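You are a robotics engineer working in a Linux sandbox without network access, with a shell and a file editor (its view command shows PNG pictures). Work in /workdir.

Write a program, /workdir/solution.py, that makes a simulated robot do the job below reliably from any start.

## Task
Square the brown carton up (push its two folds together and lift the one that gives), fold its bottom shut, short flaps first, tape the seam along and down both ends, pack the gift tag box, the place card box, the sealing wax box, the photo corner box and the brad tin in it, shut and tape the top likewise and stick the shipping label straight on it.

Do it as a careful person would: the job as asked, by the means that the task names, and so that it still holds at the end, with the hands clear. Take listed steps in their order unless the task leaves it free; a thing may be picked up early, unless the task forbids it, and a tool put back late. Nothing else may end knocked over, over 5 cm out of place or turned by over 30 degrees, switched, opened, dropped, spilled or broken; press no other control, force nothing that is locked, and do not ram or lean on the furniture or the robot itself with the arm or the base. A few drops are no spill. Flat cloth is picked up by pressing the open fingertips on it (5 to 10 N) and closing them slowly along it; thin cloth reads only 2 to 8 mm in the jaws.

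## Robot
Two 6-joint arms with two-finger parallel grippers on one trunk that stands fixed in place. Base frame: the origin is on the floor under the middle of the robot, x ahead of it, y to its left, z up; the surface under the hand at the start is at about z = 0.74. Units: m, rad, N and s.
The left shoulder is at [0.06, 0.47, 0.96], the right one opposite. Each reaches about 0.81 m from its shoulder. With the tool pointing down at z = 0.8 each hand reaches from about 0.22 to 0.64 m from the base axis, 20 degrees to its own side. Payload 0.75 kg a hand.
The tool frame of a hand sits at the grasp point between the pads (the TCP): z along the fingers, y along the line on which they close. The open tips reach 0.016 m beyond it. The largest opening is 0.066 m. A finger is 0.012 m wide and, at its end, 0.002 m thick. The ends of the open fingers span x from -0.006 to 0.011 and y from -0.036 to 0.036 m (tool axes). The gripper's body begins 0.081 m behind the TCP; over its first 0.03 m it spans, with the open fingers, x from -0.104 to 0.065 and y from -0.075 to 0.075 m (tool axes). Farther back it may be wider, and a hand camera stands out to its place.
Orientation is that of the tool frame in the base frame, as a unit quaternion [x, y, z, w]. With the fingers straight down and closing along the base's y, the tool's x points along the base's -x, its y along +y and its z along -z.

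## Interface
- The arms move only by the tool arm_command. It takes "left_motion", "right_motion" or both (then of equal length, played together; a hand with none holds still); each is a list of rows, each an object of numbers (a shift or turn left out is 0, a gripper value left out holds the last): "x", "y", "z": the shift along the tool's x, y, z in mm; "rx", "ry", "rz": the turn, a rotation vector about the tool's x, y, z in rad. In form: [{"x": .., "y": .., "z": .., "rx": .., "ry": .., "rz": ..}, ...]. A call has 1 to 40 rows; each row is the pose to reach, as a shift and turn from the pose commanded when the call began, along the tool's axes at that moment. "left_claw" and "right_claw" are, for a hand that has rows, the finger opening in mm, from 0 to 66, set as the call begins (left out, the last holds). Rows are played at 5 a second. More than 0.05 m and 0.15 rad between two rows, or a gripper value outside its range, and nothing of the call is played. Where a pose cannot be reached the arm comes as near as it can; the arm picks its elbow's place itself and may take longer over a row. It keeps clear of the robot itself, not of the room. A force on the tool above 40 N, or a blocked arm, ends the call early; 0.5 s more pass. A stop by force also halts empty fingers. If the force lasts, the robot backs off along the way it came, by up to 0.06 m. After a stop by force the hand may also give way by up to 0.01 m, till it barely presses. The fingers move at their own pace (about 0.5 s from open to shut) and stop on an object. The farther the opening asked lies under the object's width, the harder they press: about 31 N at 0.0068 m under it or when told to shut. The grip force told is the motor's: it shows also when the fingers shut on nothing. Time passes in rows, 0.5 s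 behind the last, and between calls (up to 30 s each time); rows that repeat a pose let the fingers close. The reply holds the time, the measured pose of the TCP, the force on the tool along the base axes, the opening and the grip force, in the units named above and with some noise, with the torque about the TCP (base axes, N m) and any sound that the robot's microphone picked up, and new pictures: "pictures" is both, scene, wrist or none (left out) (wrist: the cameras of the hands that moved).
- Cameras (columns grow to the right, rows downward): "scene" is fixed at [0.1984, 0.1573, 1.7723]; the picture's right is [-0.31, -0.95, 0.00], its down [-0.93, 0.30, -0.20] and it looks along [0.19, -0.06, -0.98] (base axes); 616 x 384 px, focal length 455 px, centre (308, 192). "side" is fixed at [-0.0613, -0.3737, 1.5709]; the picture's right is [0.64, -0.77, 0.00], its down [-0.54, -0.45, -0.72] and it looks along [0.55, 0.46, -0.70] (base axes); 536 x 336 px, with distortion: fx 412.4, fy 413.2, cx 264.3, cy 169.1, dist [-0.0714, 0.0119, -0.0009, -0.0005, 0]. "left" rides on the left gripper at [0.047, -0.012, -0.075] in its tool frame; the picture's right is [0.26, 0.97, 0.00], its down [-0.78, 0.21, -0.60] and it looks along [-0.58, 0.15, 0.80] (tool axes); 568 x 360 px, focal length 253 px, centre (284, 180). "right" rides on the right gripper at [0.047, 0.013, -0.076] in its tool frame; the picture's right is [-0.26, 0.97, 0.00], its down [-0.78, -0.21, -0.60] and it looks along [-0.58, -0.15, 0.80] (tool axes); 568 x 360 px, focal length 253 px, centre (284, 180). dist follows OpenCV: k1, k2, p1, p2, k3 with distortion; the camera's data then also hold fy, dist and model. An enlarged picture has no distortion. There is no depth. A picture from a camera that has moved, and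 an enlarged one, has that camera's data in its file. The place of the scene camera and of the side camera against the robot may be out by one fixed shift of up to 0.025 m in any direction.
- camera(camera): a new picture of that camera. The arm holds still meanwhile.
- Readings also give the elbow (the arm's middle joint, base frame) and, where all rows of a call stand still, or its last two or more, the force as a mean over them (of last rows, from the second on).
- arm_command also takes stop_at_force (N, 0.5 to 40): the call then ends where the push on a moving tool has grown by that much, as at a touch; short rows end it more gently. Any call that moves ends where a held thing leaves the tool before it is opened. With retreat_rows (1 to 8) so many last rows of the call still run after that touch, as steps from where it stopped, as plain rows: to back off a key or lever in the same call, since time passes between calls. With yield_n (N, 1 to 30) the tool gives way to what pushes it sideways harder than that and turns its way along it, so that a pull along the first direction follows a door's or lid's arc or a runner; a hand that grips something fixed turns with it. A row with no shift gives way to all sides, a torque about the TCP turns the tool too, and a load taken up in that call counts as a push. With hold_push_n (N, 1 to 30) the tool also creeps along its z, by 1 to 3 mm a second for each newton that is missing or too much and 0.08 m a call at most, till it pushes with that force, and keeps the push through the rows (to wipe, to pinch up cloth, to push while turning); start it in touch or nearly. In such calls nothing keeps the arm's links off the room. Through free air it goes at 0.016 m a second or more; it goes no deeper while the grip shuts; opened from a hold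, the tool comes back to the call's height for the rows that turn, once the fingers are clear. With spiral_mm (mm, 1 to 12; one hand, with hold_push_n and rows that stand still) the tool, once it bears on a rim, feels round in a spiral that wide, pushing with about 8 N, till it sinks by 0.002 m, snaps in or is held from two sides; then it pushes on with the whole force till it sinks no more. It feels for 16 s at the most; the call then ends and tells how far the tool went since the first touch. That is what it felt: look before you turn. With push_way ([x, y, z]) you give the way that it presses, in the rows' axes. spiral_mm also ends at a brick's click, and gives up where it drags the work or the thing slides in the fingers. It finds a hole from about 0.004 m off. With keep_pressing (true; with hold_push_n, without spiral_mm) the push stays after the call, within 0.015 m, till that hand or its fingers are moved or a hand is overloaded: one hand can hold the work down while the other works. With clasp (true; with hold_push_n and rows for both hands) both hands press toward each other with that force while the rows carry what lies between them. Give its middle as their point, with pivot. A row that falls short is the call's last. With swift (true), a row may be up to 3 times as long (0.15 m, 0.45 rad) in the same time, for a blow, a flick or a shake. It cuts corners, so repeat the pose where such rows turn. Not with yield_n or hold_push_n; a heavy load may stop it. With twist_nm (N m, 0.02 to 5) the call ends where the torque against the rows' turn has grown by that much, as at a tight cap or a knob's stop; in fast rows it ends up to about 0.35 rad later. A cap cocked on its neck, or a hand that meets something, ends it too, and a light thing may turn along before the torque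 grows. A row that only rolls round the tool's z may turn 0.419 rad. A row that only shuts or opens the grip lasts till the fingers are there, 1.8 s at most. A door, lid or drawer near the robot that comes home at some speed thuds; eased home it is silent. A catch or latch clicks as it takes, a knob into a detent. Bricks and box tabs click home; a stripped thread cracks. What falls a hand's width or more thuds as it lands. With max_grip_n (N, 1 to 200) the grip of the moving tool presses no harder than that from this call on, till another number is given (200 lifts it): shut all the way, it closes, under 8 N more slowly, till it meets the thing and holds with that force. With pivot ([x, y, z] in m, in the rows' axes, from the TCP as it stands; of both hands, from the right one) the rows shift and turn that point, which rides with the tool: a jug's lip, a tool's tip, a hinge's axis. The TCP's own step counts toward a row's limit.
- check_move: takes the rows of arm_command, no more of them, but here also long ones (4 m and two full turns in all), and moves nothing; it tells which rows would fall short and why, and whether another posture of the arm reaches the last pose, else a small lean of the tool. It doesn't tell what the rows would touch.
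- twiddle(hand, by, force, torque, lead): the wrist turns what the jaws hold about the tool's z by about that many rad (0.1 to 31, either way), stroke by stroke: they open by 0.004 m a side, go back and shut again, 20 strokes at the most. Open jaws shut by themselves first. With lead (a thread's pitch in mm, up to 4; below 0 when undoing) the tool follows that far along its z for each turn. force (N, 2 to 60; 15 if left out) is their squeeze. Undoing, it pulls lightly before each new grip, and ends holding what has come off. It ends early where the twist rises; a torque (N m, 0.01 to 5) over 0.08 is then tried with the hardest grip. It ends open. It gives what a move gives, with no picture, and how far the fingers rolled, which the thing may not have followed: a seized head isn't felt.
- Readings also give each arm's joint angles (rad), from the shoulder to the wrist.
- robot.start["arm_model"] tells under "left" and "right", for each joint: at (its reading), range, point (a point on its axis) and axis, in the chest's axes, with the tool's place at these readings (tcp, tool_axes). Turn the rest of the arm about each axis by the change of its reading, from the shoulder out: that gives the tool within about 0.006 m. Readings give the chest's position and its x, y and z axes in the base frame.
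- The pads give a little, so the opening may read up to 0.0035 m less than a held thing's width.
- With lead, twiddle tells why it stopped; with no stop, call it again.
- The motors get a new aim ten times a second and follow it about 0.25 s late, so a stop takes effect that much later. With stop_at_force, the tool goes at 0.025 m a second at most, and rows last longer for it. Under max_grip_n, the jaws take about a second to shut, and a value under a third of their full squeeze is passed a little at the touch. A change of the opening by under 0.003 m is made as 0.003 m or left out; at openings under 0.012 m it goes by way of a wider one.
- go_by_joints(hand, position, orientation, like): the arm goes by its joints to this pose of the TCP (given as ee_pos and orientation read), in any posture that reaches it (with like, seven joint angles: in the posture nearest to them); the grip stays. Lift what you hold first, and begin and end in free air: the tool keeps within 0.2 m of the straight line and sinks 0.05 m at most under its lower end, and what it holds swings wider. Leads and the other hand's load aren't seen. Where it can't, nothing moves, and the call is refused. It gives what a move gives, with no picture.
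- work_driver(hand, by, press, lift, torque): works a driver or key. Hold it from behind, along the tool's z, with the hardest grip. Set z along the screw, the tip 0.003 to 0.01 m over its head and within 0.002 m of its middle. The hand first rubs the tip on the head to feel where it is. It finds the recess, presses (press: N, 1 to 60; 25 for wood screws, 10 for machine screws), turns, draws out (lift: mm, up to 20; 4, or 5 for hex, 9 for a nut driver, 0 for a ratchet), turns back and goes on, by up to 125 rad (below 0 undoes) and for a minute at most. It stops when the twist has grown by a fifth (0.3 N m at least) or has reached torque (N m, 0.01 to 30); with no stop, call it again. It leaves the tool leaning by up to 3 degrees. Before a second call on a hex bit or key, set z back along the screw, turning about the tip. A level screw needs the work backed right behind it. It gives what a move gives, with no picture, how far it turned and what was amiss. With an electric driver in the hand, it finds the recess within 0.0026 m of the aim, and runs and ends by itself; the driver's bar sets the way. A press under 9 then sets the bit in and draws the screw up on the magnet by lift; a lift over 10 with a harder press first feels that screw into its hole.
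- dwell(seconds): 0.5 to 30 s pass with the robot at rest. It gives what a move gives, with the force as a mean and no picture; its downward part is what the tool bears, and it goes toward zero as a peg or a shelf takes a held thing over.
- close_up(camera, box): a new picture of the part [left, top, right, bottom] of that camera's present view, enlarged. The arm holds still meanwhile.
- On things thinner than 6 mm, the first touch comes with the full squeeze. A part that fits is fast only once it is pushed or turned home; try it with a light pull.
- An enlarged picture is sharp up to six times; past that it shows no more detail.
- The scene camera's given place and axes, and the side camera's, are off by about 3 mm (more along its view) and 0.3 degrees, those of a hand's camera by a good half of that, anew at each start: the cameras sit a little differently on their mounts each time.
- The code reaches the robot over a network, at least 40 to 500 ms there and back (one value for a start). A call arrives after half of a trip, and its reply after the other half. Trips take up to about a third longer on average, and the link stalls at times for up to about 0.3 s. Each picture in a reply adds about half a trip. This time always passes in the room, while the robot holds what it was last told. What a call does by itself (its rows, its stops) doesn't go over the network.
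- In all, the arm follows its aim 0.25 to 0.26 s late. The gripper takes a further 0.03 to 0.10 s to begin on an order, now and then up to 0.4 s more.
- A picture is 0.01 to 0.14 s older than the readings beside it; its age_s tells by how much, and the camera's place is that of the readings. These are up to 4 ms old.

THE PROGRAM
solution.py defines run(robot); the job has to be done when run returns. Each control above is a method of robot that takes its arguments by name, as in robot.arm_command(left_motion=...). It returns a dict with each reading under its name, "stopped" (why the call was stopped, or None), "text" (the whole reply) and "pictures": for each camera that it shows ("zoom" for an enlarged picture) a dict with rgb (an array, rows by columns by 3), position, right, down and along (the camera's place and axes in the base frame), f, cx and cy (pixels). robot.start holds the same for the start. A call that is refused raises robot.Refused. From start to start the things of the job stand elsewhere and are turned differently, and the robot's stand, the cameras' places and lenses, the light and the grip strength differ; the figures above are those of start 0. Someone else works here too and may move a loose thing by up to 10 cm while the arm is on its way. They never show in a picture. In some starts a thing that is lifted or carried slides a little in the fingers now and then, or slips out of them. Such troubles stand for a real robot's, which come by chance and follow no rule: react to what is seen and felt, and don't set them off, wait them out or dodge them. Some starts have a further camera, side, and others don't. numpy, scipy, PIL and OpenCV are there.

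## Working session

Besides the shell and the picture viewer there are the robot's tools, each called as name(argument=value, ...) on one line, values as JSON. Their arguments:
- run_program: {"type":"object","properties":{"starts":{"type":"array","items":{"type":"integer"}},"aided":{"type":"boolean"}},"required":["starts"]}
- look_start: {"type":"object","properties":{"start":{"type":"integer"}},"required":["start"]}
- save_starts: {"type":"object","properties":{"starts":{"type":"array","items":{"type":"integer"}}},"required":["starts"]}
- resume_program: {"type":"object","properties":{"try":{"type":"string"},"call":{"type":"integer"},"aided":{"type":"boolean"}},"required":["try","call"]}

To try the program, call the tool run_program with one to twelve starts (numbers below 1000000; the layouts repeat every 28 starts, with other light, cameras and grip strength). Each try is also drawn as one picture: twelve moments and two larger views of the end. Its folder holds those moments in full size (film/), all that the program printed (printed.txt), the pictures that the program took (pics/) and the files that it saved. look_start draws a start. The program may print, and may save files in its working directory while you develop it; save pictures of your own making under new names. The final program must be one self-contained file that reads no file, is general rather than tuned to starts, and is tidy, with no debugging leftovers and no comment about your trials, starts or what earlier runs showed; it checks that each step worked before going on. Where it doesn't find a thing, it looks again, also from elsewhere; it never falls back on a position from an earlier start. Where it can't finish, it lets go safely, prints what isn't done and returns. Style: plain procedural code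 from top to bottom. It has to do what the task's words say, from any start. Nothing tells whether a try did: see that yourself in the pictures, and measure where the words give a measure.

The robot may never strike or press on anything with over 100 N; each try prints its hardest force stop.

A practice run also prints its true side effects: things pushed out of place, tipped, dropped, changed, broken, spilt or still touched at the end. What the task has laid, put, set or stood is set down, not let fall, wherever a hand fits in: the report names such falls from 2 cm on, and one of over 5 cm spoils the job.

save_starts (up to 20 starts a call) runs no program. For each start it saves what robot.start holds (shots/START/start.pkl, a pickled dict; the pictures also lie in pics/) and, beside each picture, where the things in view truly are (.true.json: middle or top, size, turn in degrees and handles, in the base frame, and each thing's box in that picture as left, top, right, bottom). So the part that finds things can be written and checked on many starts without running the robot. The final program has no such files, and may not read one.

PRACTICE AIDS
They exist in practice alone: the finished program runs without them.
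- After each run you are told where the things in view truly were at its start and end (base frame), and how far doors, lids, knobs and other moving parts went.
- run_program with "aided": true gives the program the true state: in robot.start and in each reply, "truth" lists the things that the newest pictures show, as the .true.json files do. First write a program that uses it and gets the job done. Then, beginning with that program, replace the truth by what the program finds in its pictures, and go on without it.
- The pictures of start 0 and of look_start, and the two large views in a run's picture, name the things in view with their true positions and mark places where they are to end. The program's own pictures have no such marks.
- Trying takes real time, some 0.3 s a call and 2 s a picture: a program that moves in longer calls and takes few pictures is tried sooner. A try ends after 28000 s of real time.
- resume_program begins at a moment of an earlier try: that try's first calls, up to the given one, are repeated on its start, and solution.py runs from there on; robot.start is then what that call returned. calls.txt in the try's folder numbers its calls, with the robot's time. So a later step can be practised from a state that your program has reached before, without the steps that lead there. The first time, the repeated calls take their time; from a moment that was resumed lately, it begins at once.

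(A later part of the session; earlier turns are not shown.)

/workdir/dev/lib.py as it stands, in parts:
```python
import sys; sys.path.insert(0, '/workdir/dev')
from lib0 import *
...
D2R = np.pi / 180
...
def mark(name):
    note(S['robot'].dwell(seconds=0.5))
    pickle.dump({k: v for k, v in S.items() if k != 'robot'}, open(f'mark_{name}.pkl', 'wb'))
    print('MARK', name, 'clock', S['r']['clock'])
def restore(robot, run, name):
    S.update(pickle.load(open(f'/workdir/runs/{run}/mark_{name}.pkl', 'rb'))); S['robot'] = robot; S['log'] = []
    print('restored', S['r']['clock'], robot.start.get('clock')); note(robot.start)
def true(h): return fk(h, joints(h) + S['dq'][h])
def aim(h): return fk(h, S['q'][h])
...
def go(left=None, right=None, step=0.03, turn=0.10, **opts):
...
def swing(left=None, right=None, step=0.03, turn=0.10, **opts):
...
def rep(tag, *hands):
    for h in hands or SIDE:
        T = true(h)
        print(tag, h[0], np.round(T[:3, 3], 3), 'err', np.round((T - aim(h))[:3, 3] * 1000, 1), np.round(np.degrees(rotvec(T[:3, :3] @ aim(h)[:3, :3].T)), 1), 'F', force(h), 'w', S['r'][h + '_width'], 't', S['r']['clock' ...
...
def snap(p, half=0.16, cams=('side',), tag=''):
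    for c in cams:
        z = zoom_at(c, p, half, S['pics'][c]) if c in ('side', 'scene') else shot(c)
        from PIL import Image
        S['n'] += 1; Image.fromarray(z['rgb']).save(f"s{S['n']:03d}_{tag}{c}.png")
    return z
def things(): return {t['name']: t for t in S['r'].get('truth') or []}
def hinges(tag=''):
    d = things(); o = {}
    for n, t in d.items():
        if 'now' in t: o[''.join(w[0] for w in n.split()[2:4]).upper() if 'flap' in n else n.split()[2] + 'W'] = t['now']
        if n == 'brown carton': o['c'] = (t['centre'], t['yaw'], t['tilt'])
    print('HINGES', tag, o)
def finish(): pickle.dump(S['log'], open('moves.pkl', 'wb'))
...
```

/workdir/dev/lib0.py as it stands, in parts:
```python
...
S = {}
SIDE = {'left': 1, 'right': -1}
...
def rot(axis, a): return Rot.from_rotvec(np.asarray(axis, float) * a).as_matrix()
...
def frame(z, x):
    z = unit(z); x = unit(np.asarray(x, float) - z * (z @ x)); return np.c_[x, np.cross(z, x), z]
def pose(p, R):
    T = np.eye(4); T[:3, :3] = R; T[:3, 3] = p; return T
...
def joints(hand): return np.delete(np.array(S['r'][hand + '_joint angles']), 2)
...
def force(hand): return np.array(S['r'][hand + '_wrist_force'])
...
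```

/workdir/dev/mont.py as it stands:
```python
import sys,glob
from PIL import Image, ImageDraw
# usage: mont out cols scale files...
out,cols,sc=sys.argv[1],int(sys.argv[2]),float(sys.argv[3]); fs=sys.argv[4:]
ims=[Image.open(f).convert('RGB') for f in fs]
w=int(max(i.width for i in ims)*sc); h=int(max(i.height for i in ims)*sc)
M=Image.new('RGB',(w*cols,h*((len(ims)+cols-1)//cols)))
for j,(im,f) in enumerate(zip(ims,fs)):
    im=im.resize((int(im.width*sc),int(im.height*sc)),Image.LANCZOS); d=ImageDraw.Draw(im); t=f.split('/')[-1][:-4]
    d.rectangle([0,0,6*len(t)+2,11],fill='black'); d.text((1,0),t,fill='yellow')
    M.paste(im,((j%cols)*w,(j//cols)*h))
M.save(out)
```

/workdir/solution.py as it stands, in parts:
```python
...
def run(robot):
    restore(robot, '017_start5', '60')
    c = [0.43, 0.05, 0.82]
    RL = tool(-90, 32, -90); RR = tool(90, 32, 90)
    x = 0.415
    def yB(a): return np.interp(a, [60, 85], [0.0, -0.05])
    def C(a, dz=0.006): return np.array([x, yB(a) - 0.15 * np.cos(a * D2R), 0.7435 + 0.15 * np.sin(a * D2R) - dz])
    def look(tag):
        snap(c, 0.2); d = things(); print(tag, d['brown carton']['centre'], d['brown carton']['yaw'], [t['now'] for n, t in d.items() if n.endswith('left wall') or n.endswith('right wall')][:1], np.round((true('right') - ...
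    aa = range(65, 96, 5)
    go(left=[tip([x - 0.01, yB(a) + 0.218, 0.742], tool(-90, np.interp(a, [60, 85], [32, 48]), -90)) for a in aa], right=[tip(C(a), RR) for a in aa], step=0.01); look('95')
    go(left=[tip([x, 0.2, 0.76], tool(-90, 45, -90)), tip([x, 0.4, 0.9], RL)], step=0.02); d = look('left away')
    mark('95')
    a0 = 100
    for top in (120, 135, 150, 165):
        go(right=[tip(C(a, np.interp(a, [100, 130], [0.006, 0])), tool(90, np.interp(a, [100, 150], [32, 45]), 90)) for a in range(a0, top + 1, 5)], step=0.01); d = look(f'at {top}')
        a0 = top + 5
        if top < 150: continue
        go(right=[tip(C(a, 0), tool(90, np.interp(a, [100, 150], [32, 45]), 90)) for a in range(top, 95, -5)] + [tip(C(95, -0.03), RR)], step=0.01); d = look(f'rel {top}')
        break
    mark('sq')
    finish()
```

resume_program(try="017_start5", call=23, aided=true)

```text
start 5: the program ran to its end; ended at 69 s after 14 calls; force stops 1, the hardest at 40 N; side effects: none; picture: runs/020_start5/film.png
truly, at the start (base frame, m): brown carton middle [0.43, 0.09, 0.742], turned -90.0 degrees; gift tag box middle [0.52, 0.39, 0.759], turned -93.0 degrees; brown carton inside top [0.388, 0.09, 0.818], turned -90.0 degrees; place card box middle [0.52, 0.3, 0.76], turned -87.0 degrees; sealing wax box middle [0.385, 0.39, 0.757], turned -87.0 degrees; photo corner box middle [0.41, 0.3, 0.758], turned -93.0 degrees; brad tin middle [0.33, 0.3, 0.756], turned -90.0 degrees; shipping label middle [0.414, -0.425, 0.815], turned -90.0 degrees; brown carton back bottom flap middle [0.344, -0.06, 0.751], turned to 0.0 degrees (shut 90.0, open 0.0); brown carton back wall middle [0.43, -0.06, 0.751], turned to 178.0 degrees (shut 90.0, open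 0.0); order tray middle [0.435, 0.345, 0.745], turned -90.0 degrees; brown carton front bottom flap middle [0.344, 0.09, 0.742], turned to 0.0 degrees (shut 90.0, open 0.0); brown carton back top flap middle [0.517, -0.06, 0.751], turned to 0.0 degrees (shut 90.0, open 0.0); brown carton left bottom flap middle [0.348, 0.125, 0.748], turned to 0.0 degrees (shut 90.0, open 0.0); brown carton left wall middle [0.43, 0.125, 0.748], turned to 2.0 degrees (shut 90.0, open 0.0); blue tape gun middle [0.446, -0.265, 0.769], turned 0.0 degrees
truly, at the end (base frame, m): brown carton middle [0.448, 0.104, 0.742], turned -94.0 degrees; gift tag box middle [0.521, 0.386, 0.759], turned -93.0 degrees; brown carton inside top [0.406, 0.107, 0.818], turned -94.0 degrees; place card box middle [0.521, 0.296, 0.76], turned -87.0 degrees; sealing wax box middle [0.386, 0.386, 0.757], turned -87.0 degrees; photo corner box middle [0.422, 0.268, 0.758], turned -90.0 degrees; brad tin middle [0.331, 0.295, 0.756], turned -90.0 degrees; shipping label middle [0.414, -0.425, 0.815], turned -90.0 degrees; brown carton back wall middle [0.439, -0.023, 0.825], turned to 148.0 degrees (shut 90.0, open 0.0); brown carton back bottom flap middle [0.353, -0.017, 0.825], turned to 0.0 degrees (shut 90.0, open 0.0); brown carton back top flap middle [0.525, -0.029, 0.825], turned to 0.0 degrees (shut 90.0, open 0.0); brown carton right bottom flap middle [0.353, -0.065, 0.782], turned to -0.0 degrees (shut 90.0, open 0.0); brown carton right top flap middle [0.518, -0.076, 0.782], turned to -0.0 degrees (shut 90.0, open 0.0); order tray middle [0.436, 0.34, 0.745], turned -90.0 degrees; brown carton left wall middle [0.451, 0.151, 0.785], turned to 32.0 degrees (shut 90.0, open 0.0); brown carton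 front bottom flap middle [0.362, 0.11, 0.742], turned to 0.0 degrees (shut 90.0, open 0.0)
truly, parts that move: brown carton back bottom flap turns from 90 (shut) to 0 (open) degrees: 0 at the start, 0 to 0 on the way, 0 at the end; brown carton back wall turns from 90 (shut) to 0 (open) degrees: 178 at the start, 89.3 to 178 on the way, 148 at the end; brown carton front bottom flap turns from 90 (shut) to 0 (open) degrees: 0 at the start, 0 to 0.1 on the way, 0 at the end; brown carton back top flap turns from 90 (shut) to 0 (open) degrees: 0 at the start, 0 to 0 on the way, 0 at the end; brown carton left bottom flap turns from 90 (shut) to 0 (open) degrees: 0 at the start, 0 to 0 on the way, 0 at the end; brown carton left wall turns from 90 (shut) to 0 (open) degrees: 2 at the start, 2 to 90.7 on the way, 32 at the end; brown carton right wall turns from 90 (shut) to 0 (open) degrees: 62.2 at the start, 32 to 90.7 on the way, 32 at the end; brown carton right bottom flap turns from 90 (shut) to 0 (open) degrees: -0 at the start, -0 to -0 on the way, -0 at the end
restored 44.0 44.0
TEXT 46.2 ['stops so far: 1, the hardest at 40 N', 'stopped in row 8 (left hand): the force on the tool passed its limit at 40 N (the readings are from after the stop); the commanded pose is now the measured one']
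STOPPED stopped in row 8 (left hand): the force on the tool passed its limit at 40 N (the readings are from after the stop); the commanded pose is now the measured one
95 [0.446, 0.062, 0.752] -96.0 [90.5] [0. 0. 0.] 46.2
TEXT 50.5 ['stops so far: 1, the hardest at 40 N']
left away [0.448, 0.104, 0.742] -94.0 [33.3] [ 0. -2. -2.] 50.5
MARK 95 clock 52.3
TEXT 55.5 ['stops so far: 1, the hardest at 40 N']
at 120 [0.448, 0.104, 0.742] -94.0 [33.3] [ 4. -2. 11.] 55.5
TEXT 58.0 ['stops so far: 1, the hardest at 40 N']
at 135 [0.448, 0.104, 0.742] -94.0 [33.3] [ 4. -0. 11.] 58.0
TEXT 60.6 ['stops so far: 1, the hardest at 40 N']
at 150 [0.448, 0.104, 0.742] -94.0 [33.2] [ 4.  1. 13.] 60.6
TEXT 67.0 ['stops so far: 1, the hardest at 40 N']
rel 150 [0.448, 0.104, 0.742] -94.0 [32.0] [ 1. -3.  7.] 67.0
MARK sq clock 69.0
```

```bash
cd /workdir; d=$(ls -d runs/* | tail -1); python3 dev/mont.py tmp/m.png 3 0.7 $d/s0*.png
```

```text
(no output)
```

View /workdir/tmp/m.png

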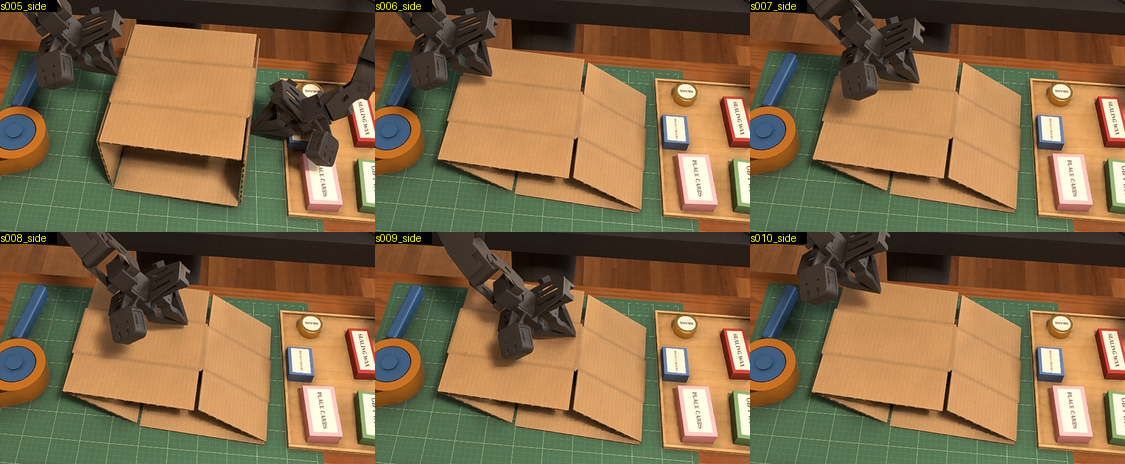

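```bash
cd /workdir
cat >> dev/lib.py <<'E'
def brick(x, y, z, step=0.015):
    g = np.stack(np.meshgrid(*[np.linspace(a, b, max(2, int(np.ceil((b - a) / step)) + 1)) for a, b in (x, y, z)]), -1).reshape(-1, 3)
    return g[(np.isin(g[:, 0], x) | np.isin(g[:, 1], y) | np.isin(g[:, 2], z))]
def hull(h, w=0.0):
    pts = [brick((-0.022, 0.022), (-0.075, 0.075), (-0.1, -0.072)), brick((0.036, 0.062), (-0.012 * SIDE[h] - 0.018, -0.012 * SIDE[h] + 0.018), (-0.09, -0.066)),
           brick((-0.122, -0.065), (-0.022, 0.022), (-0.135, -0.1)), brick((-0.07, 0.036), (-0.03, 0.03), (-0.15, -0.1)), brick((-0.035, 0.035), (-0.035, 0.035), (-0.23, -0.15))]
    for z in (0.0, -0.015, -0.03, -0.046, -0.06):
        t = min(1, (0.016 - z) / 0.062)
        pts.append([[x, s * (w / 2 + y), z] for x in (-0.004 - 0.023 * t, 0.008 + 0.019 * t) for y in (0, 0.002 + 0.023 * t) for s in (-1, 1)])
    return np.vstack(pts)
def body(h, T, w=0.0): return hull(h, w) @ T[:3, :3].T + T[:3, 3]
E
sed -i "s/extra = \[l for l in r\['text'\].split('\\\\n') if not l.startswith((/extra = [l for l in r['text'].split('\\\\n') if not l.startswith(('stops so far', 'stopped in', /" dev/lib.py; grep -n "extra =" dev/lib.py
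sed -i 's/tool(-90, np.interp(a, \[60, 85\], \[32, 48\]), -90)/RL/; s/tip(\[x, 0.2, 0.76\], tool(-90, 45, -90))/tip([x, 0.195, 0.76], RL), tip([x, 0.25, 0.85], RL)/' solution.py; grep -n "go(left" solution.py
```

```text
51:        extra = [l for l in r['text'].split('\n') if not l.startswith(('stops so far', 'stopped in', 'clock', 'left_', 'right_', 'chest', 'left joints', 'right joints'))]
13:    go(left=[tip([x - 0.01, yB(a) + 0.218, 0.742], RL) for a in aa], right=[tip(C(a), RR) for a in aa], step=0.01); look('95')
14:    go(left=[tip([x, 0.195, 0.76], RL), tip([x, 0.25, 0.85], RL), tip([x, 0.4, 0.9], RL)], step=0.02); d = look('left away')
```

resume_program(try="017_start5", call=23, aided=true)

```text
start 5: the program ran to its end; ended at 70 s after 14 calls; force stops 0; side effects: none; picture: runs/021_start5/film.png
truly, at the start (base frame, m): brown carton middle [0.43, 0.09, 0.742], turned -90.0 degrees; gift tag box middle [0.52, 0.39, 0.759], turned -93.0 degrees; brown carton inside top [0.388, 0.09, 0.818], turned -90.0 degrees; place card box middle [0.52, 0.3, 0.76], turned -87.0 degrees; sealing wax box middle [0.385, 0.39, 0.757], turned -87.0 degrees; photo corner box middle [0.41, 0.3, 0.758], turned -93.0 degrees; brad tin middle [0.33, 0.3, 0.756], turned -90.0 degrees; shipping label middle [0.414, -0.425, 0.815], turned -90.0 degrees; brown carton back bottom flap middle [0.344, -0.06, 0.751], turned to 0.0 degrees (shut 90.0, open 0.0); brown carton back wall middle [0.43, -0.06, 0.751], turned to 178.0 degrees (shut 90.0, open 0.0); order tray middle [0.435, 0.345, 0.745], turned -90.0 degrees; brown carton front bottom flap middle [0.344, 0.09, 0.742], turned to 0.0 degrees (shut 90.0, open 0.0); brown carton back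 top flap middle [0.517, -0.06, 0.751], turned to 0.0 degrees (shut 90.0, open 0.0); brown carton left bottom flap middle [0.348, 0.125, 0.748], turned to 0.0 degrees (shut 90.0, open 0.0); brown carton left wall middle [0.43, 0.125, 0.748], turned to 2.0 degrees (shut 90.0, open 0.0); blue tape gun middle [0.446, -0.265, 0.769], turned 0.0 degrees
truly, at the end (base frame, m): brown carton middle [0.445, 0.063, 0.742], turned -90.0 degrees; gift tag box middle [0.52, 0.39, 0.759], turned -93.0 degrees; place card box middle [0.52, 0.3, 0.76], turned -87.0 degrees; sealing wax box middle [0.385, 0.39, 0.757], turned -87.0 degrees; photo corner box middle [0.41, 0.3, 0.758], turned -93.0 degrees; brad tin middle [0.33, 0.3, 0.756], turned -90.0 degrees; shipping label middle [0.414, -0.425, 0.815], turned -90.0 degrees; brown carton back wall middle [0.445, 0.062, 0.895], turned to 90.2 degrees (shut 90.0, open 0.0); brown carton right wall middle [0.446, -0.049, 0.819], turned to 89.8 degrees (shut 90.0, open 0.0); brown carton right bottom flap middle [0.363, -0.049, 0.818], turned to -0.0 degrees (shut 90.0, open 0.0); brown carton back bottom flap middle [0.359, 0.062, 0.895], turned to 0.0 degrees (shut 90.0, open 0.0); brown carton right top flap middle [0.528, -0.049, 0.818], turned to -0.0 degrees (shut 90.0, open 0.0); brown carton back top flap middle [0.532, 0.063, 0.895], turned to 0.0 degrees (shut 90.0, open 0.0); order tray middle [0.435, 0.345, 0.745], turned -90.0 degrees; brown carton front bottom flap middle [0.359, 0.063, 0.742], turned to 0.3 degrees (shut 90.0, open 0.0); brown carton front top flap middle [0.532, 0.063, 0.742], turned to 0.6 degrees (shut 90.0, open 0.0)
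truly, parts that move: brown carton back bottom flap turns from 90 (shut) to 0 (open) degrees: 0 at the start, 0 to 0 on the way, 0 at the end; brown carton back wall turns from 90 (shut) to 0 (open) degrees: 178 at the start, 45 to 178 on the way, 90.2 at the end; brown carton front bottom flap turns from 90 (shut) to 0 (open) degrees: 0 at the start, 0 to 0.3 on the way, 0.3 at the end; brown carton back top flap turns from 90 (shut) to 0 (open) degrees: 0 at the start, 0 to 0 on the way, 0 at the end; brown carton left bottom flap turns from 90 (shut) to 0 (open) degrees: 0 at the start, 0 to 0 on the way, 0 at the end; brown carton left wall turns from 90 (shut) to 0 (open) degrees: 2 at the start, 2 to 122.2 on the way, 122.2 at the end; brown carton right wall turns from 90 (shut) to 0 (open) degrees: 62.2 at the start, 62.2 to 135 on the way, 89.8 at the end; brown carton right bottom flap turns from 90 (shut) to 0 (open) degrees: -0 at the start, -0 to -0 on the way, -0 at the end
restored 44.0 44.0
95 [0.446, -0.006, 0.754] -90.0 [122.2] [ 6. -8. -3.] 46.8
left away [0.447, 0.024, 0.742] -91.0 [110.2] [ 0.  1. -1.] 51.3
MARK 95 clock 53.1
at 120 [0.447, 0.057, 0.742] -91.0 [122.2] [-0.  0.  2.] 55.8
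at 135 [0.448, 0.064, 0.742] -91.0 [135.0] [2. 1. 3.] 58.3
at 150 [0.455, 0.093, 0.742] -90.0 [135.0] [ 8.  7. 31.] 61.0
rel 150 [0.445, 0.063, 0.742] -90.0 [89.9] [-0. -1. -3.] 67.5
MARK sq clock 69.3
```

```bash
cd /workdir; d=$(ls -d runs/* | tail -1); python3 dev/mont.py tmp/m.png 3 0.7 $d/s0*.png
```

```text
(no output)
```

View /workdir/tmp/m.png

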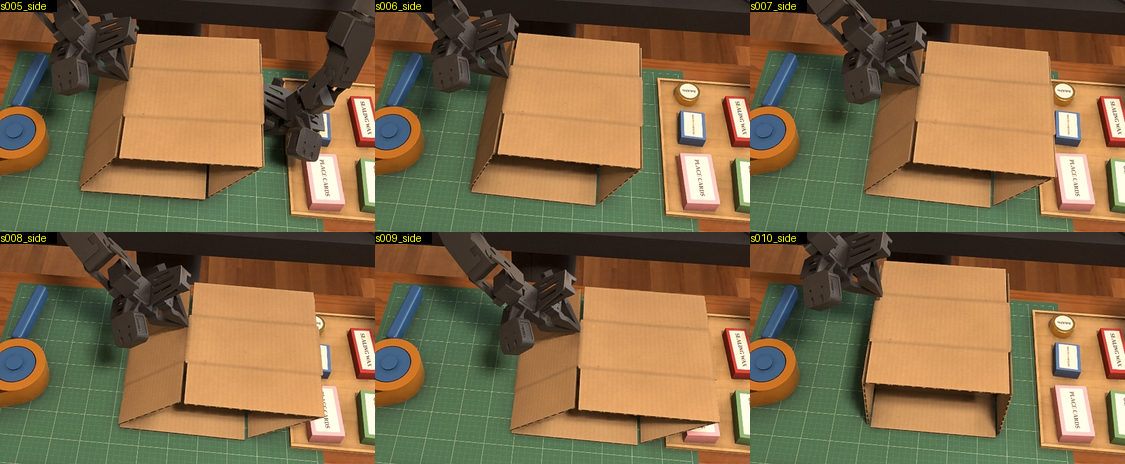

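```bash
cd /workdir
grep dwell runs/021_start5/calls.txt
cat >> dev/lib.py <<'E'
def clasp_pose(h, c, a, v, phi, gap, off=(0, 0)):
    "c tube centre, a long axis (to the left), v bottom->top axis; phi lean toward v; gap: distance off the wall"
    s = SIDE[h]; u = np.cross(v, a); p = phi * D2R
    R = frame(-s * a * np.cos(p) + v * np.sin(p), v * np.cos(p) + s * a * np.sin(p))
    corner = np.array([0.002 - 0.006 * np.clip(phi / 8, -1, 1), 0, 0.015])
    return pose(c + s * (0.1135 + gap) * a + off[0] * u + off[1] * v - R @ corner, R)
E
cat > solution.py <<'E'
import sys; sys.path.insert(0, '/workdir/dev')
from lib import *
def run(robot):
    restore(robot, '021_start5', 'sq')
    c0 = np.array([0.445, 0.063, 0.8185]); cam = [0.43, 0.05, 0.86]
    def both(c, t, gap, up=0):
        return {h: clasp_pose(h, c + up * Z, Y, rot(Y, t * D2R) @ X, 35, gap, (0.035, 0)) for h in SIDE}
    go(right=pose([0.35, -0.2, 1.0], aim('right')[:3, :3]), left=pose([0.35, 0.35, 1.0], aim('left')[:3, :3]))
    swing(**both(c0, 0, 0.04, 0.12), left_claw=46, right_claw=46)
    go(**both(c0, 0, 0.015)); snap(cam, 0.25)
    go(**both(c0, 0, -0.007), step=0.005); rep('clasp'); snap(cam, 0.25); hinges()
    c1 = np.array([0.43, 0.02, 0.91]); c2 = np.array([0.43, 0.02, 0.74 + 0.124])
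    w = [both(c0 + 0.04 * Z, 0, -0.007)] + [both(c0 + 0.04 * Z + (c1 - c0 - 0.04 * Z) * min(1, t / 30), t, -0.007) for t in range(5, 91, 5)]
    go(**{h: [v[h] for v in w] for h in SIDE}, step=0.015); rep('turned'); snap(cam, 0.25); hinges()
    go(**both(c2, 90, -0.007), step=0.008); rep('down'); snap(cam, 0.25); hinges()
    go(**both(c2, 90, 0.03), step=0.008); go(**both(c2, 90, 0.1, 0.1)); snap(cam, 0.25); hinges()
    mark('stand')
    finish()
E
```

```text
5 11.2 s dwell
13 29.0 s dwell
23 44.0 s dwell
28 53.1 s dwell
37 69.3 s dwell
```

resume_program(try="021_start5", call=37, aided=true)

```text
start 5: the program ran to its end; ended at 97 s after 14 calls; force stops 0; side effects: none; picture: runs/022_start5/film.png
truly, at the start (base frame, m): brown carton middle [0.43, 0.09, 0.742], turned -90.0 degrees; gift tag box middle [0.52, 0.39, 0.759], turned -93.0 degrees; brown carton inside top [0.388, 0.09, 0.818], turned -90.0 degrees; place card box middle [0.52, 0.3, 0.76], turned -87.0 degrees; sealing wax box middle [0.385, 0.39, 0.757], turned -87.0 degrees; photo corner box middle [0.41, 0.3, 0.758], turned -93.0 degrees; brad tin middle [0.33, 0.3, 0.756], turned -90.0 degrees; shipping label middle [0.414, -0.425, 0.815], turned -90.0 degrees; brown carton back bottom flap middle [0.344, -0.06, 0.751], turned to 0.0 degrees (shut 90.0, open 0.0); brown carton back wall middle [0.43, -0.06, 0.751], turned to 178.0 degrees (shut 90.0, open 0.0); order tray middle [0.435, 0.345, 0.745], turned -90.0 degrees; brown carton front bottom flap middle [0.344, 0.09, 0.742], turned to 0.0 degrees (shut 90.0, open 0.0); brown carton back top flap middle [0.517, -0.06, 0.751], turned to 0.0 degrees (shut 90.0, open 0.0); brown carton left bottom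 flap middle [0.348, 0.125, 0.748], turned to 0.0 degrees (shut 90.0, open 0.0); brown carton left wall middle [0.43, 0.125, 0.748], turned to 2.0 degrees (shut 90.0, open 0.0); blue tape gun middle [0.446, -0.265, 0.769], turned 0.0 degrees
truly, at the end (base frame, m): brown carton middle [0.362, 0.022, 0.742], turned -90.0 degrees; gift tag box middle [0.52, 0.39, 0.759], turned -93.0 degrees; place card box middle [0.52, 0.3, 0.76], turned -87.0 degrees; sealing wax box middle [0.385, 0.39, 0.757], turned -87.0 degrees; photo corner box middle [0.41, 0.3, 0.758], turned -93.0 degrees; brad tin middle [0.33, 0.3, 0.756], turned -90.0 degrees; shipping label middle [0.414, -0.425, 0.815], turned -90.0 degrees; brown carton back top flap middle [0.449, -0.058, 0.871], turned to 1.6 degrees (shut 90.0, open 0.0); brown carton right top flap middle [0.445, -0.129, 0.806], turned to 0.1 degrees (shut 90.0, open 0.0); blue tape gun middle [0.453, -0.243, 0.769], turned -10.0 degrees; brown carton back wall middle [0.362, -0.058, 0.872], turned to 122.3 degrees (shut 90.0, open 0.0); brown carton right wall middle [0.362, -0.129, 0.806], turned to 57.7 degrees (shut 90.0, open 0.0); brown carton left top flap middle [0.445, 0.094, 0.808], turned to 0.0 degrees (shut 90.0, open 0.0); brown carton left wall middle [0.362, 0.094, 0.808], turned to 57.7 degrees (shut 90.0, open 0.0); order tray middle [0.435, 0.345, 0.745], turned -90.0 degrees; brown carton right bottom flap middle [0.28, -0.129, 0.806], turned to -0.0 degrees (shut 90.0, open 0.0)
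truly, parts that move: brown carton back bottom flap turns from 90 (shut) to 0 (open) degrees: 0 at the start, 0 to 0.1 on the way, 0.1 at the end; brown carton back wall turns from 90 (shut) to 0 (open) degrees: 178 at the start, 45 to 178 on the way, 122.3 at the end; brown carton front bottom flap turns from 90 (shut) to 0 (open) degrees: 0 at the start, 0 to 0.3 on the way, 0.3 at the end; brown carton back top flap turns from 90 (shut) to 0 (open) degrees: 0 at the start, 0 to 1.8 on the way, 1.6 at the end; brown carton left bottom flap turns from 90 (shut) to 0 (open) degrees: 0 at the start, 0 to 0 on the way, -0 at the end; brown carton left wall turns from 90 (shut) to 0 (open) degrees: 2 at the start, 2 to 122.2 on the way, 57.7 at the end; brown carton right wall turns from 90 (shut) to 0 (open) degrees: 62.2 at the start, 44.5 to 135 on the way, 57.7 at the end; brown carton right bottom flap turns from 90 (shut) to 0 (open) degrees: -0 at the start, -0 to -0 on the way, -0 at the end
restored 69.3 69.3
clasp l [0.448 0.192 0.854] err [8.  8.4 0.4] [-0.1 -0.2  1.7] F [-7.2 12.3  7.9] w 0.0462 t 82.8
clasp r [ 0.449 -0.065  0.855] err [ 9.5 -7.   1.7] [ 0.5 -0.1 -1.7] F [ -6.9 -14.4   7.6] w 0.0459 t 82.8
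HINGES  {'c': ([0.453, 0.065, 0.742], -89.0, 0), 'rightW': 89.8, 'leftW': 89.8, 'LT': -0.0, 'RT': -0.0, 'RB': -0.0, 'LB': -0.0, 'backW': 90.2, 'BT': 0.0, 'BB': 0.0}
turned l [0.464 0.141 0.914] err [-0.7  0.1 -1. ] [ 0.4 -0.1 -0.2] F [-12.    3.1   1.5] w 0.0462 t 88.3
turned r [ 0.464 -0.101  0.914] err [-0.8  0.2 -1.7] [-0.4 -0.   0. ] F [-11.   -3.9   1.3] w 0.0462 t 88.3
HINGES  {'c': ([0.362, 0.022, 0.742], -90.0, 0), 'RT': 0.1, 'LT': 0.0, 'BT': 0.1, 'rightW': 86.7, 'leftW': 86.7, 'backW': 93.3, 'FT': 0.8, 'RB': -0.0}
down l [0.466 0.142 0.869] err [1.2 0.4 0. ] [ 0.3 -0.   0. ] F [ 2.9 -0.6  3.6] w 0.0462 t 90.8
down r [ 0.465 -0.101  0.869] err [-0.1  0.5  0.1] [-0.1  0.1  0.2] F [1.8 0.1 5.1] w 0.0462 t 90.8
HINGES  {'c': ([0.362, 0.022, 0.742], -90.0, 0), 'BT': 1.8, 'RT': 0.1, 'LT': 0.0, 'backW': 135.5, 'rightW': 44.5, 'leftW': 44.5, 'FT': 1.0}
HINGES  {'c': ([0.362, 0.022, 0.742], -90.0, 0), 'BT': 1.6, 'RT': 0.1, 'backW': 122.3, 'rightW': 57.7, 'LT': 0.0, 'leftW': 57.7, 'RB': -0.0}
MARK stand clock 96.9
```

```bash
cd /workdir; d=$(ls -d runs/* | tail -1); grep dwell $d/calls.txt | tail -1; python3 dev/mont.py tmp/m.png 3 0.7 $d/s0*.png
```

```text
51 96.9 s dwell
```

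View /workdir/tmp/m.png

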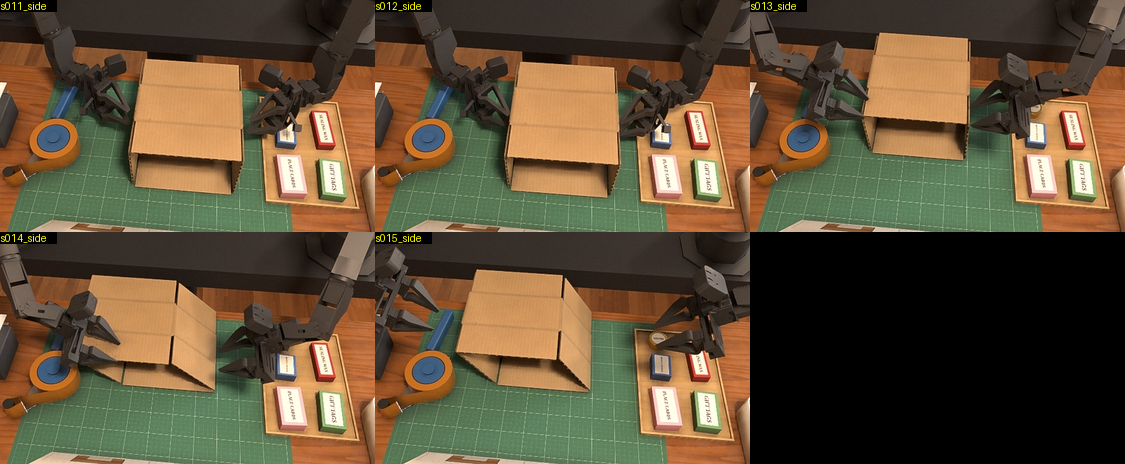

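```bash
cd /workdir; ls runs/022_start5/film; cat runs/022_start5/calls.txt | tail -15; cat > solution.py <<'E'
import sys; sys.path.insert(0, '/workdir/dev')
from lib import *
def run(robot):
    restore(robot, '021_start5', 'sq')
    c0 = np.array([0.445, 0.063, 0.8185]); cam = [0.43, 0.05, 0.86]
    def both(c, t, gap, up=0):
        return {h: clasp_pose(h, c + up * Z, Y, rot(Y, t * D2R) @ X, 35, gap, (0.035, 0)) for h in SIDE}
    go(right=pose([0.35, -0.2, 1.0], aim('right')[:3, :3]), left=pose([0.35, 0.35, 1.0], aim('left')[:3, :3]))
    swing(**both(c0, 0, 0.04, 0.12), left_claw=46, right_claw=46)
    go(**both(c0, 0, 0.015))
    go(**both(c0, 0, -0.007), step=0.005); mark('clasp')
    c1 = np.array([0.43, 0.02, 0.91]); c2 = np.array([0.43, 0.02, 0.74 + 0.124])
    w = [both(c0 + 0.04 * Z, 0, -0.007)] + [both(c0 + 0.04 * Z + (c1 - c0 - 0.04 * Z) * min(1, t / 30), t, -0.007) for t in range(15, 91, 15)]
    for v in w[:5]:
        go(**v, step=0.01); rep('t'); snap(cam, 0.2); print(things()['brown carton']['centre'], things()['brown carton']['tilt'])
    finish()
E
```

```text
00_43s.png
01_51s.png
02_51s.png
03_58s.png
04_68s.png
05_68s.png
06_79s.png
07_79s.png
08_88s.png
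09_95s.png
10_95s.png
11_97s.png
37 69.3 s dwell
38 71.4 s arm_command
39 78.7 s arm_command
40 80.6 s arm_command
41 80.8 s close_up
42 82.8 s arm_command
43 83.1 s close_up
44 88.3 s arm_command
45 88.6 s close_up
46 90.8 s arm_command
47 91.2 s close_up
48 93.3 s arm_command
49 95.1 s arm_command
50 95.4 s close_up
51 96.9 s dwell
```

resume_program(try="021_start5", call=37, aided=true)

```text
start 5: the program ran to its end; ended at 94 s after 15 calls; force stops 0; side effects: none; picture: runs/023_start5/film.png
truly, at the start (base frame, m): brown carton middle [0.43, 0.09, 0.742], turned -90.0 degrees; gift tag box middle [0.52, 0.39, 0.759], turned -93.0 degrees; brown carton inside top [0.388, 0.09, 0.818], turned -90.0 degrees; place card box middle [0.52, 0.3, 0.76], turned -87.0 degrees; sealing wax box middle [0.385, 0.39, 0.757], turned -87.0 degrees; photo corner box middle [0.41, 0.3, 0.758], turned -93.0 degrees; brad tin middle [0.33, 0.3, 0.756], turned -90.0 degrees; shipping label middle [0.414, -0.425, 0.815], turned -90.0 degrees; brown carton back bottom flap middle [0.344, -0.06, 0.751], turned to 0.0 degrees (shut 90.0, open 0.0); brown carton back wall middle [0.43, -0.06, 0.751], turned to 178.0 degrees (shut 90.0, open 0.0); order tray middle [0.435, 0.345, 0.745], turned -90.0 degrees; brown carton front bottom flap middle [0.344, 0.09, 0.742], turned to 0.0 degrees (shut 90.0, open 0.0); brown carton back top flap middle [0.517, -0.06, 0.751], turned to 0.0 degrees (shut 90.0, open 0.0); brown carton left bottom flap middle [0.348, 0.125, 0.748], turned to 0.0 degrees (shut 90.0, open 0.0); brown carton left wall middle [0.43, 0.125, 0.748], turned to 2.0 degrees (shut 90.0, open 0.0); blue tape gun middle [0.446, -0.265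, 0.769], turned 0.0 degrees
truly, at the end (base frame, m): brown carton middle [0.383, 0.017, 0.742], turned -86.0 degrees; gift tag box middle [0.52, 0.39, 0.759], turned -93.0 degrees; place card box middle [0.52, 0.3, 0.76], turned -87.0 degrees; sealing wax box middle [0.385, 0.39, 0.757], turned -87.0 degrees; photo corner box middle [0.41, 0.3, 0.758], turned -93.0 degrees; brad tin middle [0.33, 0.3, 0.756], turned -90.0 degrees; shipping label middle [0.414, -0.425, 0.815], turned -90.0 degrees; brown carton left top flap middle [0.458, 0.134, 0.819], turned to 0.2 degrees (shut 90.0, open 0.0); brown carton right top flap middle [0.472, -0.089, 0.818], turned to 0.2 degrees (shut 90.0, open 0.0); brown carton back top flap middle [0.469, 0.022, 0.895], turned to 0.1 degrees (shut 90.0, open 0.0); brown carton right wall middle [0.39, -0.094, 0.819], turned to 89.8 degrees (shut 90.0, open 0.0); brown carton left wall middle [0.376, 0.129, 0.819], turned to 89.8 degrees (shut 90.0, open 0.0); brown carton back wall middle [0.383, 0.017, 0.895], turned to 90.2 degrees (shut 90.0, open 0.0); brown carton right bottom flap middle [0.308, -0.1, 0.818], turned to -0.0 degrees (shut 90.0, open 0.0); brown carton back bottom flap middle [0.297, 0.012, 0.895], turned to 0.1 degrees (shut 90.0, open 0.0); brown carton left bottom flap middle [0.294, 0.124, 0.819], turned to -0.0 degrees (shut 90.0, open 0.0)
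truly, parts that move: brown carton back bottom flap turns from 90 (shut) to 0 (open) degrees: 0 at the start, 0 to 0.1 on the way, 0.1 at the end; brown carton back wall turns from 90 (shut) to 0 (open) degrees: 178 at the start, 88.6 to 178 on the way, 90.2 at the end; brown carton front bottom flap turns from 90 (shut) to 0 (open) degrees: 0 at the start, 0 to 0.3 on the way, 0.3 at the end; brown carton back top flap turns from 90 (shut) to 0 (open) degrees: 0 at the start, 0 to 0.1 on the way, 0.1 at the end; brown carton left bottom flap turns from 90 (shut) to 0 (open) degrees: 0 at the start, 0 to 0 on the way, -0 at the end; brown carton left wall turns from 90 (shut) to 0 (open) degrees: 2 at the start, 2 to 91.4 on the way, 89.8 at the end; brown carton right wall turns from 90 (shut) to 0 (open) degrees: 89.8 at the start, 89.8 to 91.4 on the way, 89.8 at the end; brown carton right bottom flap turns from 90 (shut) to 0 (open) degrees: -0 at the start, -0 to -0 on the way, -0 at the end
restored 69.3 69.3
MARK clasp clock 83.5
t l [0.445 0.192 0.895] err [5.8 7.7 1.5] [-0.3  0.2  1.4] F [  5.9   4.9 -10.7] w 0.0464 t 85.1
t r [ 0.446 -0.065  0.89 ] err [ 6.5 -7.2 -3.2] [-0.   0.5 -1.4] F [  5.2  -2.1 -11.5] w 0.0462 t 85.1
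[0.451, 0.064, 0.781] 1
t l [0.448 0.171 0.921] err [6.6 7.9 1.6] [-0.1 -0.1  1.3] F [-1.6  9.5 -8.6] w 0.0464 t 87.2
t r [ 0.447 -0.086  0.917] err [ 5.4 -6.8 -2.6] [-0.4  0.3 -1.1] F [ 7.   0.8 -9.9] w 0.0462 t 87.2
[0.424, 0.043, 0.811] 15
t l [0.449 0.149 0.943] err [5.7 8.  0.3] [0.2 0.  1.1] F [ 0.   9.2 -9. ] w 0.0464 t 89.5
t r [ 0.447 -0.108  0.939] err [ 4.  -6.5 -4.4] [-0.6  0.6 -0.9] F [ 0.  -5.7 -9.6] w 0.0462 t 89.5
[0.397, 0.022, 0.844] 30
t l [0.451 0.141 0.942] err [-0.1 -0.   3.5] [-0.1 -0.4 -0.1] F [-8.8  4.3  0.9] w 0.0462 t 91.4
t r [ 0.451 -0.101  0.94 ] err [0.2 0.3 1.8] [ 0.  -0.5 -0.1] F [-7.  -4.3  0.4] w 0.0462 t 91.4
[0.383, 0.017, 0.742] 0
t l [0.457 0.141 0.931] err [-0.8 -0.6 -1.1] [ 0.1 -0.  -0.1] F [-10.1   3.5   2.3] w 0.0462 t 93.3
t r [ 0.458 -0.099  0.932] err [ 0.1  1.6 -0.1] [-0.1 -0.3  0. ] F [-10.8  -3.3   1.6] w 0.0462 t 93.3
[0.383, 0.017, 0.742] 0
```

```bash
cd /workdir; d=$(ls -d runs/* | tail -1); grep dwell $d/calls.txt | tail -1; python3 dev/mont.py tmp/m.png 3 0.8 $d/s0*.png
```

```text
42 83.5 s dwell
```

View /workdir/tmp/m.png

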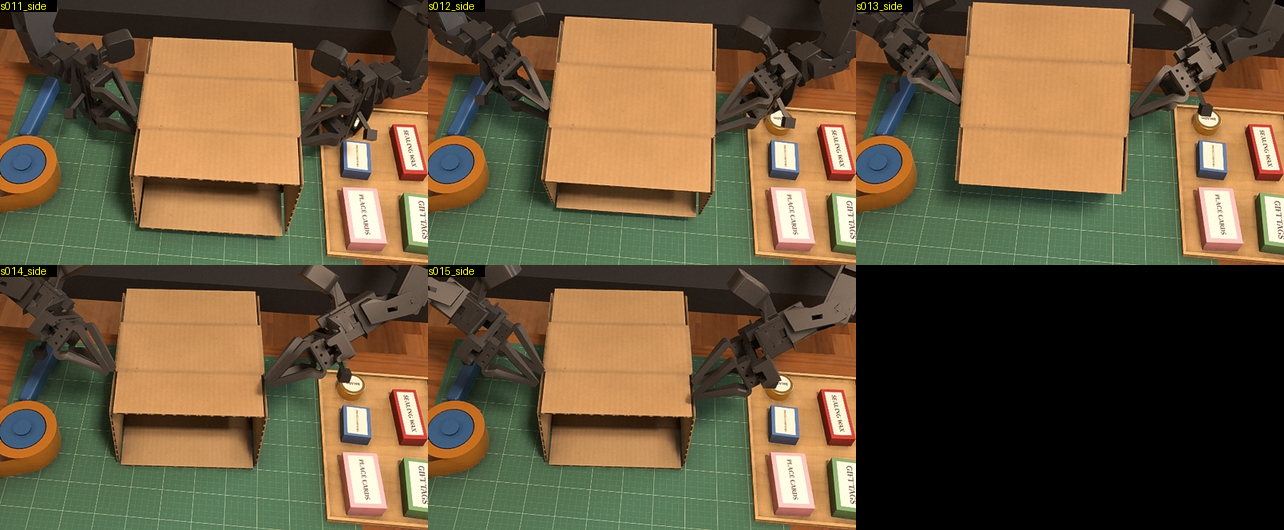

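```bash
cd /workdir; cat > solution.py <<'E'
import sys; sys.path.insert(0, '/workdir/dev')
from lib import *
def run(robot):
    restore(robot, '023_start5', 'clasp')
    c0 = np.array([0.445, 0.063, 0.8185]); cam = [0.43, 0.05, 0.86]
    def both(c, t, gap, up=0):
        return {h: clasp_pose(h, c + up * Z, Y, rot(Y, t * D2R) @ X, 35, gap, (0.035, 0)) for h in SIDE}
    c1 = np.array([0.43, 0.02, 0.91]); c2 = np.array([0.43, 0.02, 0.74 + 0.124])
    f = lambda t: both(c0 + 0.04 * Z + (c1 - c0 - 0.04 * Z) * min(1, t / 30), t, -0.007)
    w = [f(t) for t in range(0, 31, 5)]
    go(**{h: [v[h] for v in w] for h in SIDE}, step=0.01)
    for t in range(33, 49, 3):
        go(**f(t), step=0.01); snap(cam, 0.2)
        print(t, things()['brown carton']['centre'], things()['brown carton']['tilt'], *[np.round(np.degrees(joints(h) + S['dq'][h] - S['q'][h]), 1) for h in SIDE], *[np.round((true(h) - aim(h))[:3, 3] * 1000) for h in SIDE])
    print(S['q'])
    finish()
E
```

```text
(no output)
```

resume_program(try="023_start5", call=42, aided=true)

```text
start 5: the program ran to its end; ended at 97 s after 13 calls; force stops 0; side effects: none; picture: runs/024_start5/film.png
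truly, at the start (base frame, m): brown carton middle [0.43, 0.09, 0.742], turned -90.0 degrees; gift tag box middle [0.52, 0.39, 0.759], turned -93.0 degrees; brown carton inside top [0.388, 0.09, 0.818], turned -90.0 degrees; place card box middle [0.52, 0.3, 0.76], turned -87.0 degrees; sealing wax box middle [0.385, 0.39, 0.757], turned -87.0 degrees; photo corner box middle [0.41, 0.3, 0.758], turned -93.0 degrees; brad tin middle [0.33, 0.3, 0.756], turned -90.0 degrees; shipping label middle [0.414, -0.425, 0.815], turned -90.0 degrees; brown carton back bottom flap middle [0.344, -0.06, 0.751], turned to 0.0 degrees (shut 90.0, open 0.0); brown carton back wall middle [0.43, -0.06, 0.751], turned to 178.0 degrees (shut 90.0, open 0.0); order tray middle [0.435, 0.345, 0.745], turned -90.0 degrees; brown carton front bottom flap middle [0.344, 0.09, 0.742], turned to 0.0 degrees (shut 90.0, open 0.0); brown carton back top flap middle [0.517, -0.06, 0.751], turned to 0.0 degrees (shut 90.0, open 0.0); brown carton left bottom flap middle [0.348, 0.125, 0.748], turned to 0.0 degrees (shut 90.0, open 0.0); brown carton left wall middle [0.43, 0.125, 0.748], turned to 2.0 degrees (shut 90.0, open 0.0); blue tape gun middle [0.446, -0.265, 0.769], turned 0.0 degrees
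truly, at the end (base frame, m): brown carton middle [0.397, 0.01, 0.742], turned -105.0 degrees; gift tag box middle [0.52, 0.39, 0.759], turned -93.0 degrees; brown carton inside top [0.356, 0.02, 0.818], turned -105.0 degrees; place card box middle [0.52, 0.3, 0.76], turned -87.0 degrees; sealing wax box middle [0.385, 0.39, 0.757], turned -87.0 degrees; photo corner box middle [0.41, 0.3, 0.758], turned -93.0 degrees; brad tin middle [0.33, 0.3, 0.756], turned -90.0 degrees; shipping label middle [0.414, -0.425, 0.815], turned -90.0 degrees; brown carton back top flap middle [0.48, -0.013, 0.895], turned to 0.0 degrees (shut 90.0, open 0.0); brown carton right top flap middle [0.448, -0.12, 0.818], turned to -0.0 degrees (shut 90.0, open 0.0); brown carton left wall middle [0.425, 0.118, 0.819], turned to 89.8 degrees (shut 90.0, open 0.0); brown carton back wall middle [0.397, 0.009, 0.895], turned to 90.2 degrees (shut 90.0, open 0.0); brown carton left top flap middle [0.505, 0.097, 0.819], turned to -0.0 degrees (shut 90.0, open 0.0); brown carton right wall middle [0.368, -0.099, 0.819], turned to 89.8 degrees (shut 90.0, open 0.0); brown carton left bottom flap middle [0.345, 0.138, 0.819], turned to -0.0 degrees (shut 90.0, open 0.0); brown carton back bottom flap middle [0.313, 0.031, 0.895], turned to 0.3 degrees (shut 90.0, open 0.0)
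truly, parts that move: brown carton back bottom flap turns from 90 (shut) to 0 (open) degrees: 0 at the start, 0 to 0.3 on the way, 0.3 at the end; brown carton back wall turns from 90 (shut) to 0 (open) degrees: 178 at the start, 87.3 to 178 on the way, 90.2 at the end; brown carton front bottom flap turns from 90 (shut) to 0 (open) degrees: 0 at the start, 0 to 0.3 on the way, 0.3 at the end; brown carton back top flap turns from 90 (shut) to 0 (open) degrees: 0 at the start, 0 to 0 on the way, 0 at the end; brown carton left bottom flap turns from 90 (shut) to 0 (open) degrees: 0 at the start, 0 to 0 on the way, -0 at the end; brown carton left wall turns from 90 (shut) to 0 (open) degrees: 2 at the start, 2 to 92.7 on the way, 89.8 at the end; brown carton right wall turns from 90 (shut) to 0 (open) degrees: 89.8 at the start, 89.8 to 92.7 on the way, 89.8 at the end; brown carton right bottom flap turns from 90 (shut) to 0 (open) degrees: -0 at the start, -0 to -0 on the way, -0 at the end
restored 83.5 83.5
TEXT 88.5 ['heard: thud']
33 [0.397, 0.01, 0.742] 0 [-0.2 -0.1 -0.2 -0.1  0.4 -0. ] [-0.   0.1 -0.1  0.7 -0.  -0.5] [2. 1. 1.] [ 2. -1.  0.]
36 [0.397, 0.01, 0.742] 0 [ 0.  -0.2 -0.2 -0.1 -0.2 -0.3] [ 0.1  0.1 -0.3 -0.1  0.1 -0.1] [ 0. -1.  3.] [0. 2. 1.]
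39 [0.397, 0.01, 0.742] 0 [ 0.2 -0.4  0.1  0.5  0.4 -0.7] [-0.  -0.  -0.2  0.2 -0.2 -0.6] [-0. -0.  2.] [1. 1. 2.]
42 [0.397, 0.01, 0.742] 0 [ 0.1 -0.5  0.   0.1  0.1  0. ] [ 0.  -0.1 -0.4 -0.1 -0.1 -0. ] [-0. -0.  4.] [1. 1. 4.]
45 [0.397, 0.01, 0.742] 0 [ 0.  -0.2 -0.2 -0.3  0.1 -0.2] [ 0.1 -0.3 -0.2  0.1 -0.  -0.4] [ 1. -0.  2.] [0. 1. 4.]
48 [0.397, 0.01, 0.742] 0 [ 0.2  0.1 -0.1 -0.2  0.7 -0.1] [ 0.1  0.1 -0.3 -0.5  0.3  0.2] [ 1. -0. -2.] [ 1.  1. -1.]
{'left': array([ 0.4821,  0.2832,  2.0575, -1.2288, -0.6206,  0.012 ]), 'right': array([ 0.5764,  0.333 ,  1.9741, -1.1741, -0.5443,  0.0238])}
```

```bash
cd /workdir; cat > solution.py <<'E'
import sys; sys.path.insert(0, '/workdir/dev')
from lib import *
def run(robot):
    restore(robot, '023_start5', 'clasp')
    c0 = np.array([0.445, 0.063, 0.8185]); cam = [0.43, 0.05, 0.86]
    def both(c, t, gap=-0.013):
        return {h: clasp_pose(h, c, Y, rot(Y, t * D2R) @ X, 35, gap, (0.035, 0)) for h in SIDE}
    def look(t):
        snap(cam, 0.2); print(t, things()['brown carton']['centre'], things()['brown carton']['tilt'], *[np.round((true(h) - aim(h))[:3, 3] * 1000) for h in SIDE], force('left'), force('right'))
    c1 = np.array([0.43, 0.02, 0.91]); c2 = np.array([0.43, 0.02, 0.74 + 0.124])
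    go(**both(c0, 0)); look('squeeze')
    go(**both(c0 + 0.05 * Z, 0), step=0.01); look('up')
    go(**both(c0 + 0.09 * Z, 0), step=0.01); look('up')
    go(**both(c1, 0), step=0.01); look('side')
    for t in range(15, 91, 15):
        w = [both(c1, t - k) for k in (10, 5, 0)]
        go(**{h: [v[h] for v in w] for h in SIDE}, step=0.01); look(t)
    go(**both(c2, 90), step=0.008); look('down'); hinges()
    go(**both(c2, 90, 0.03), step=0.008); go(**both(c2 + 0.1 * Z, 90, 0.1)); snap(cam, 0.25); hinges()
    mark('stand')
    finish()
E
```

```text
(no output)
```

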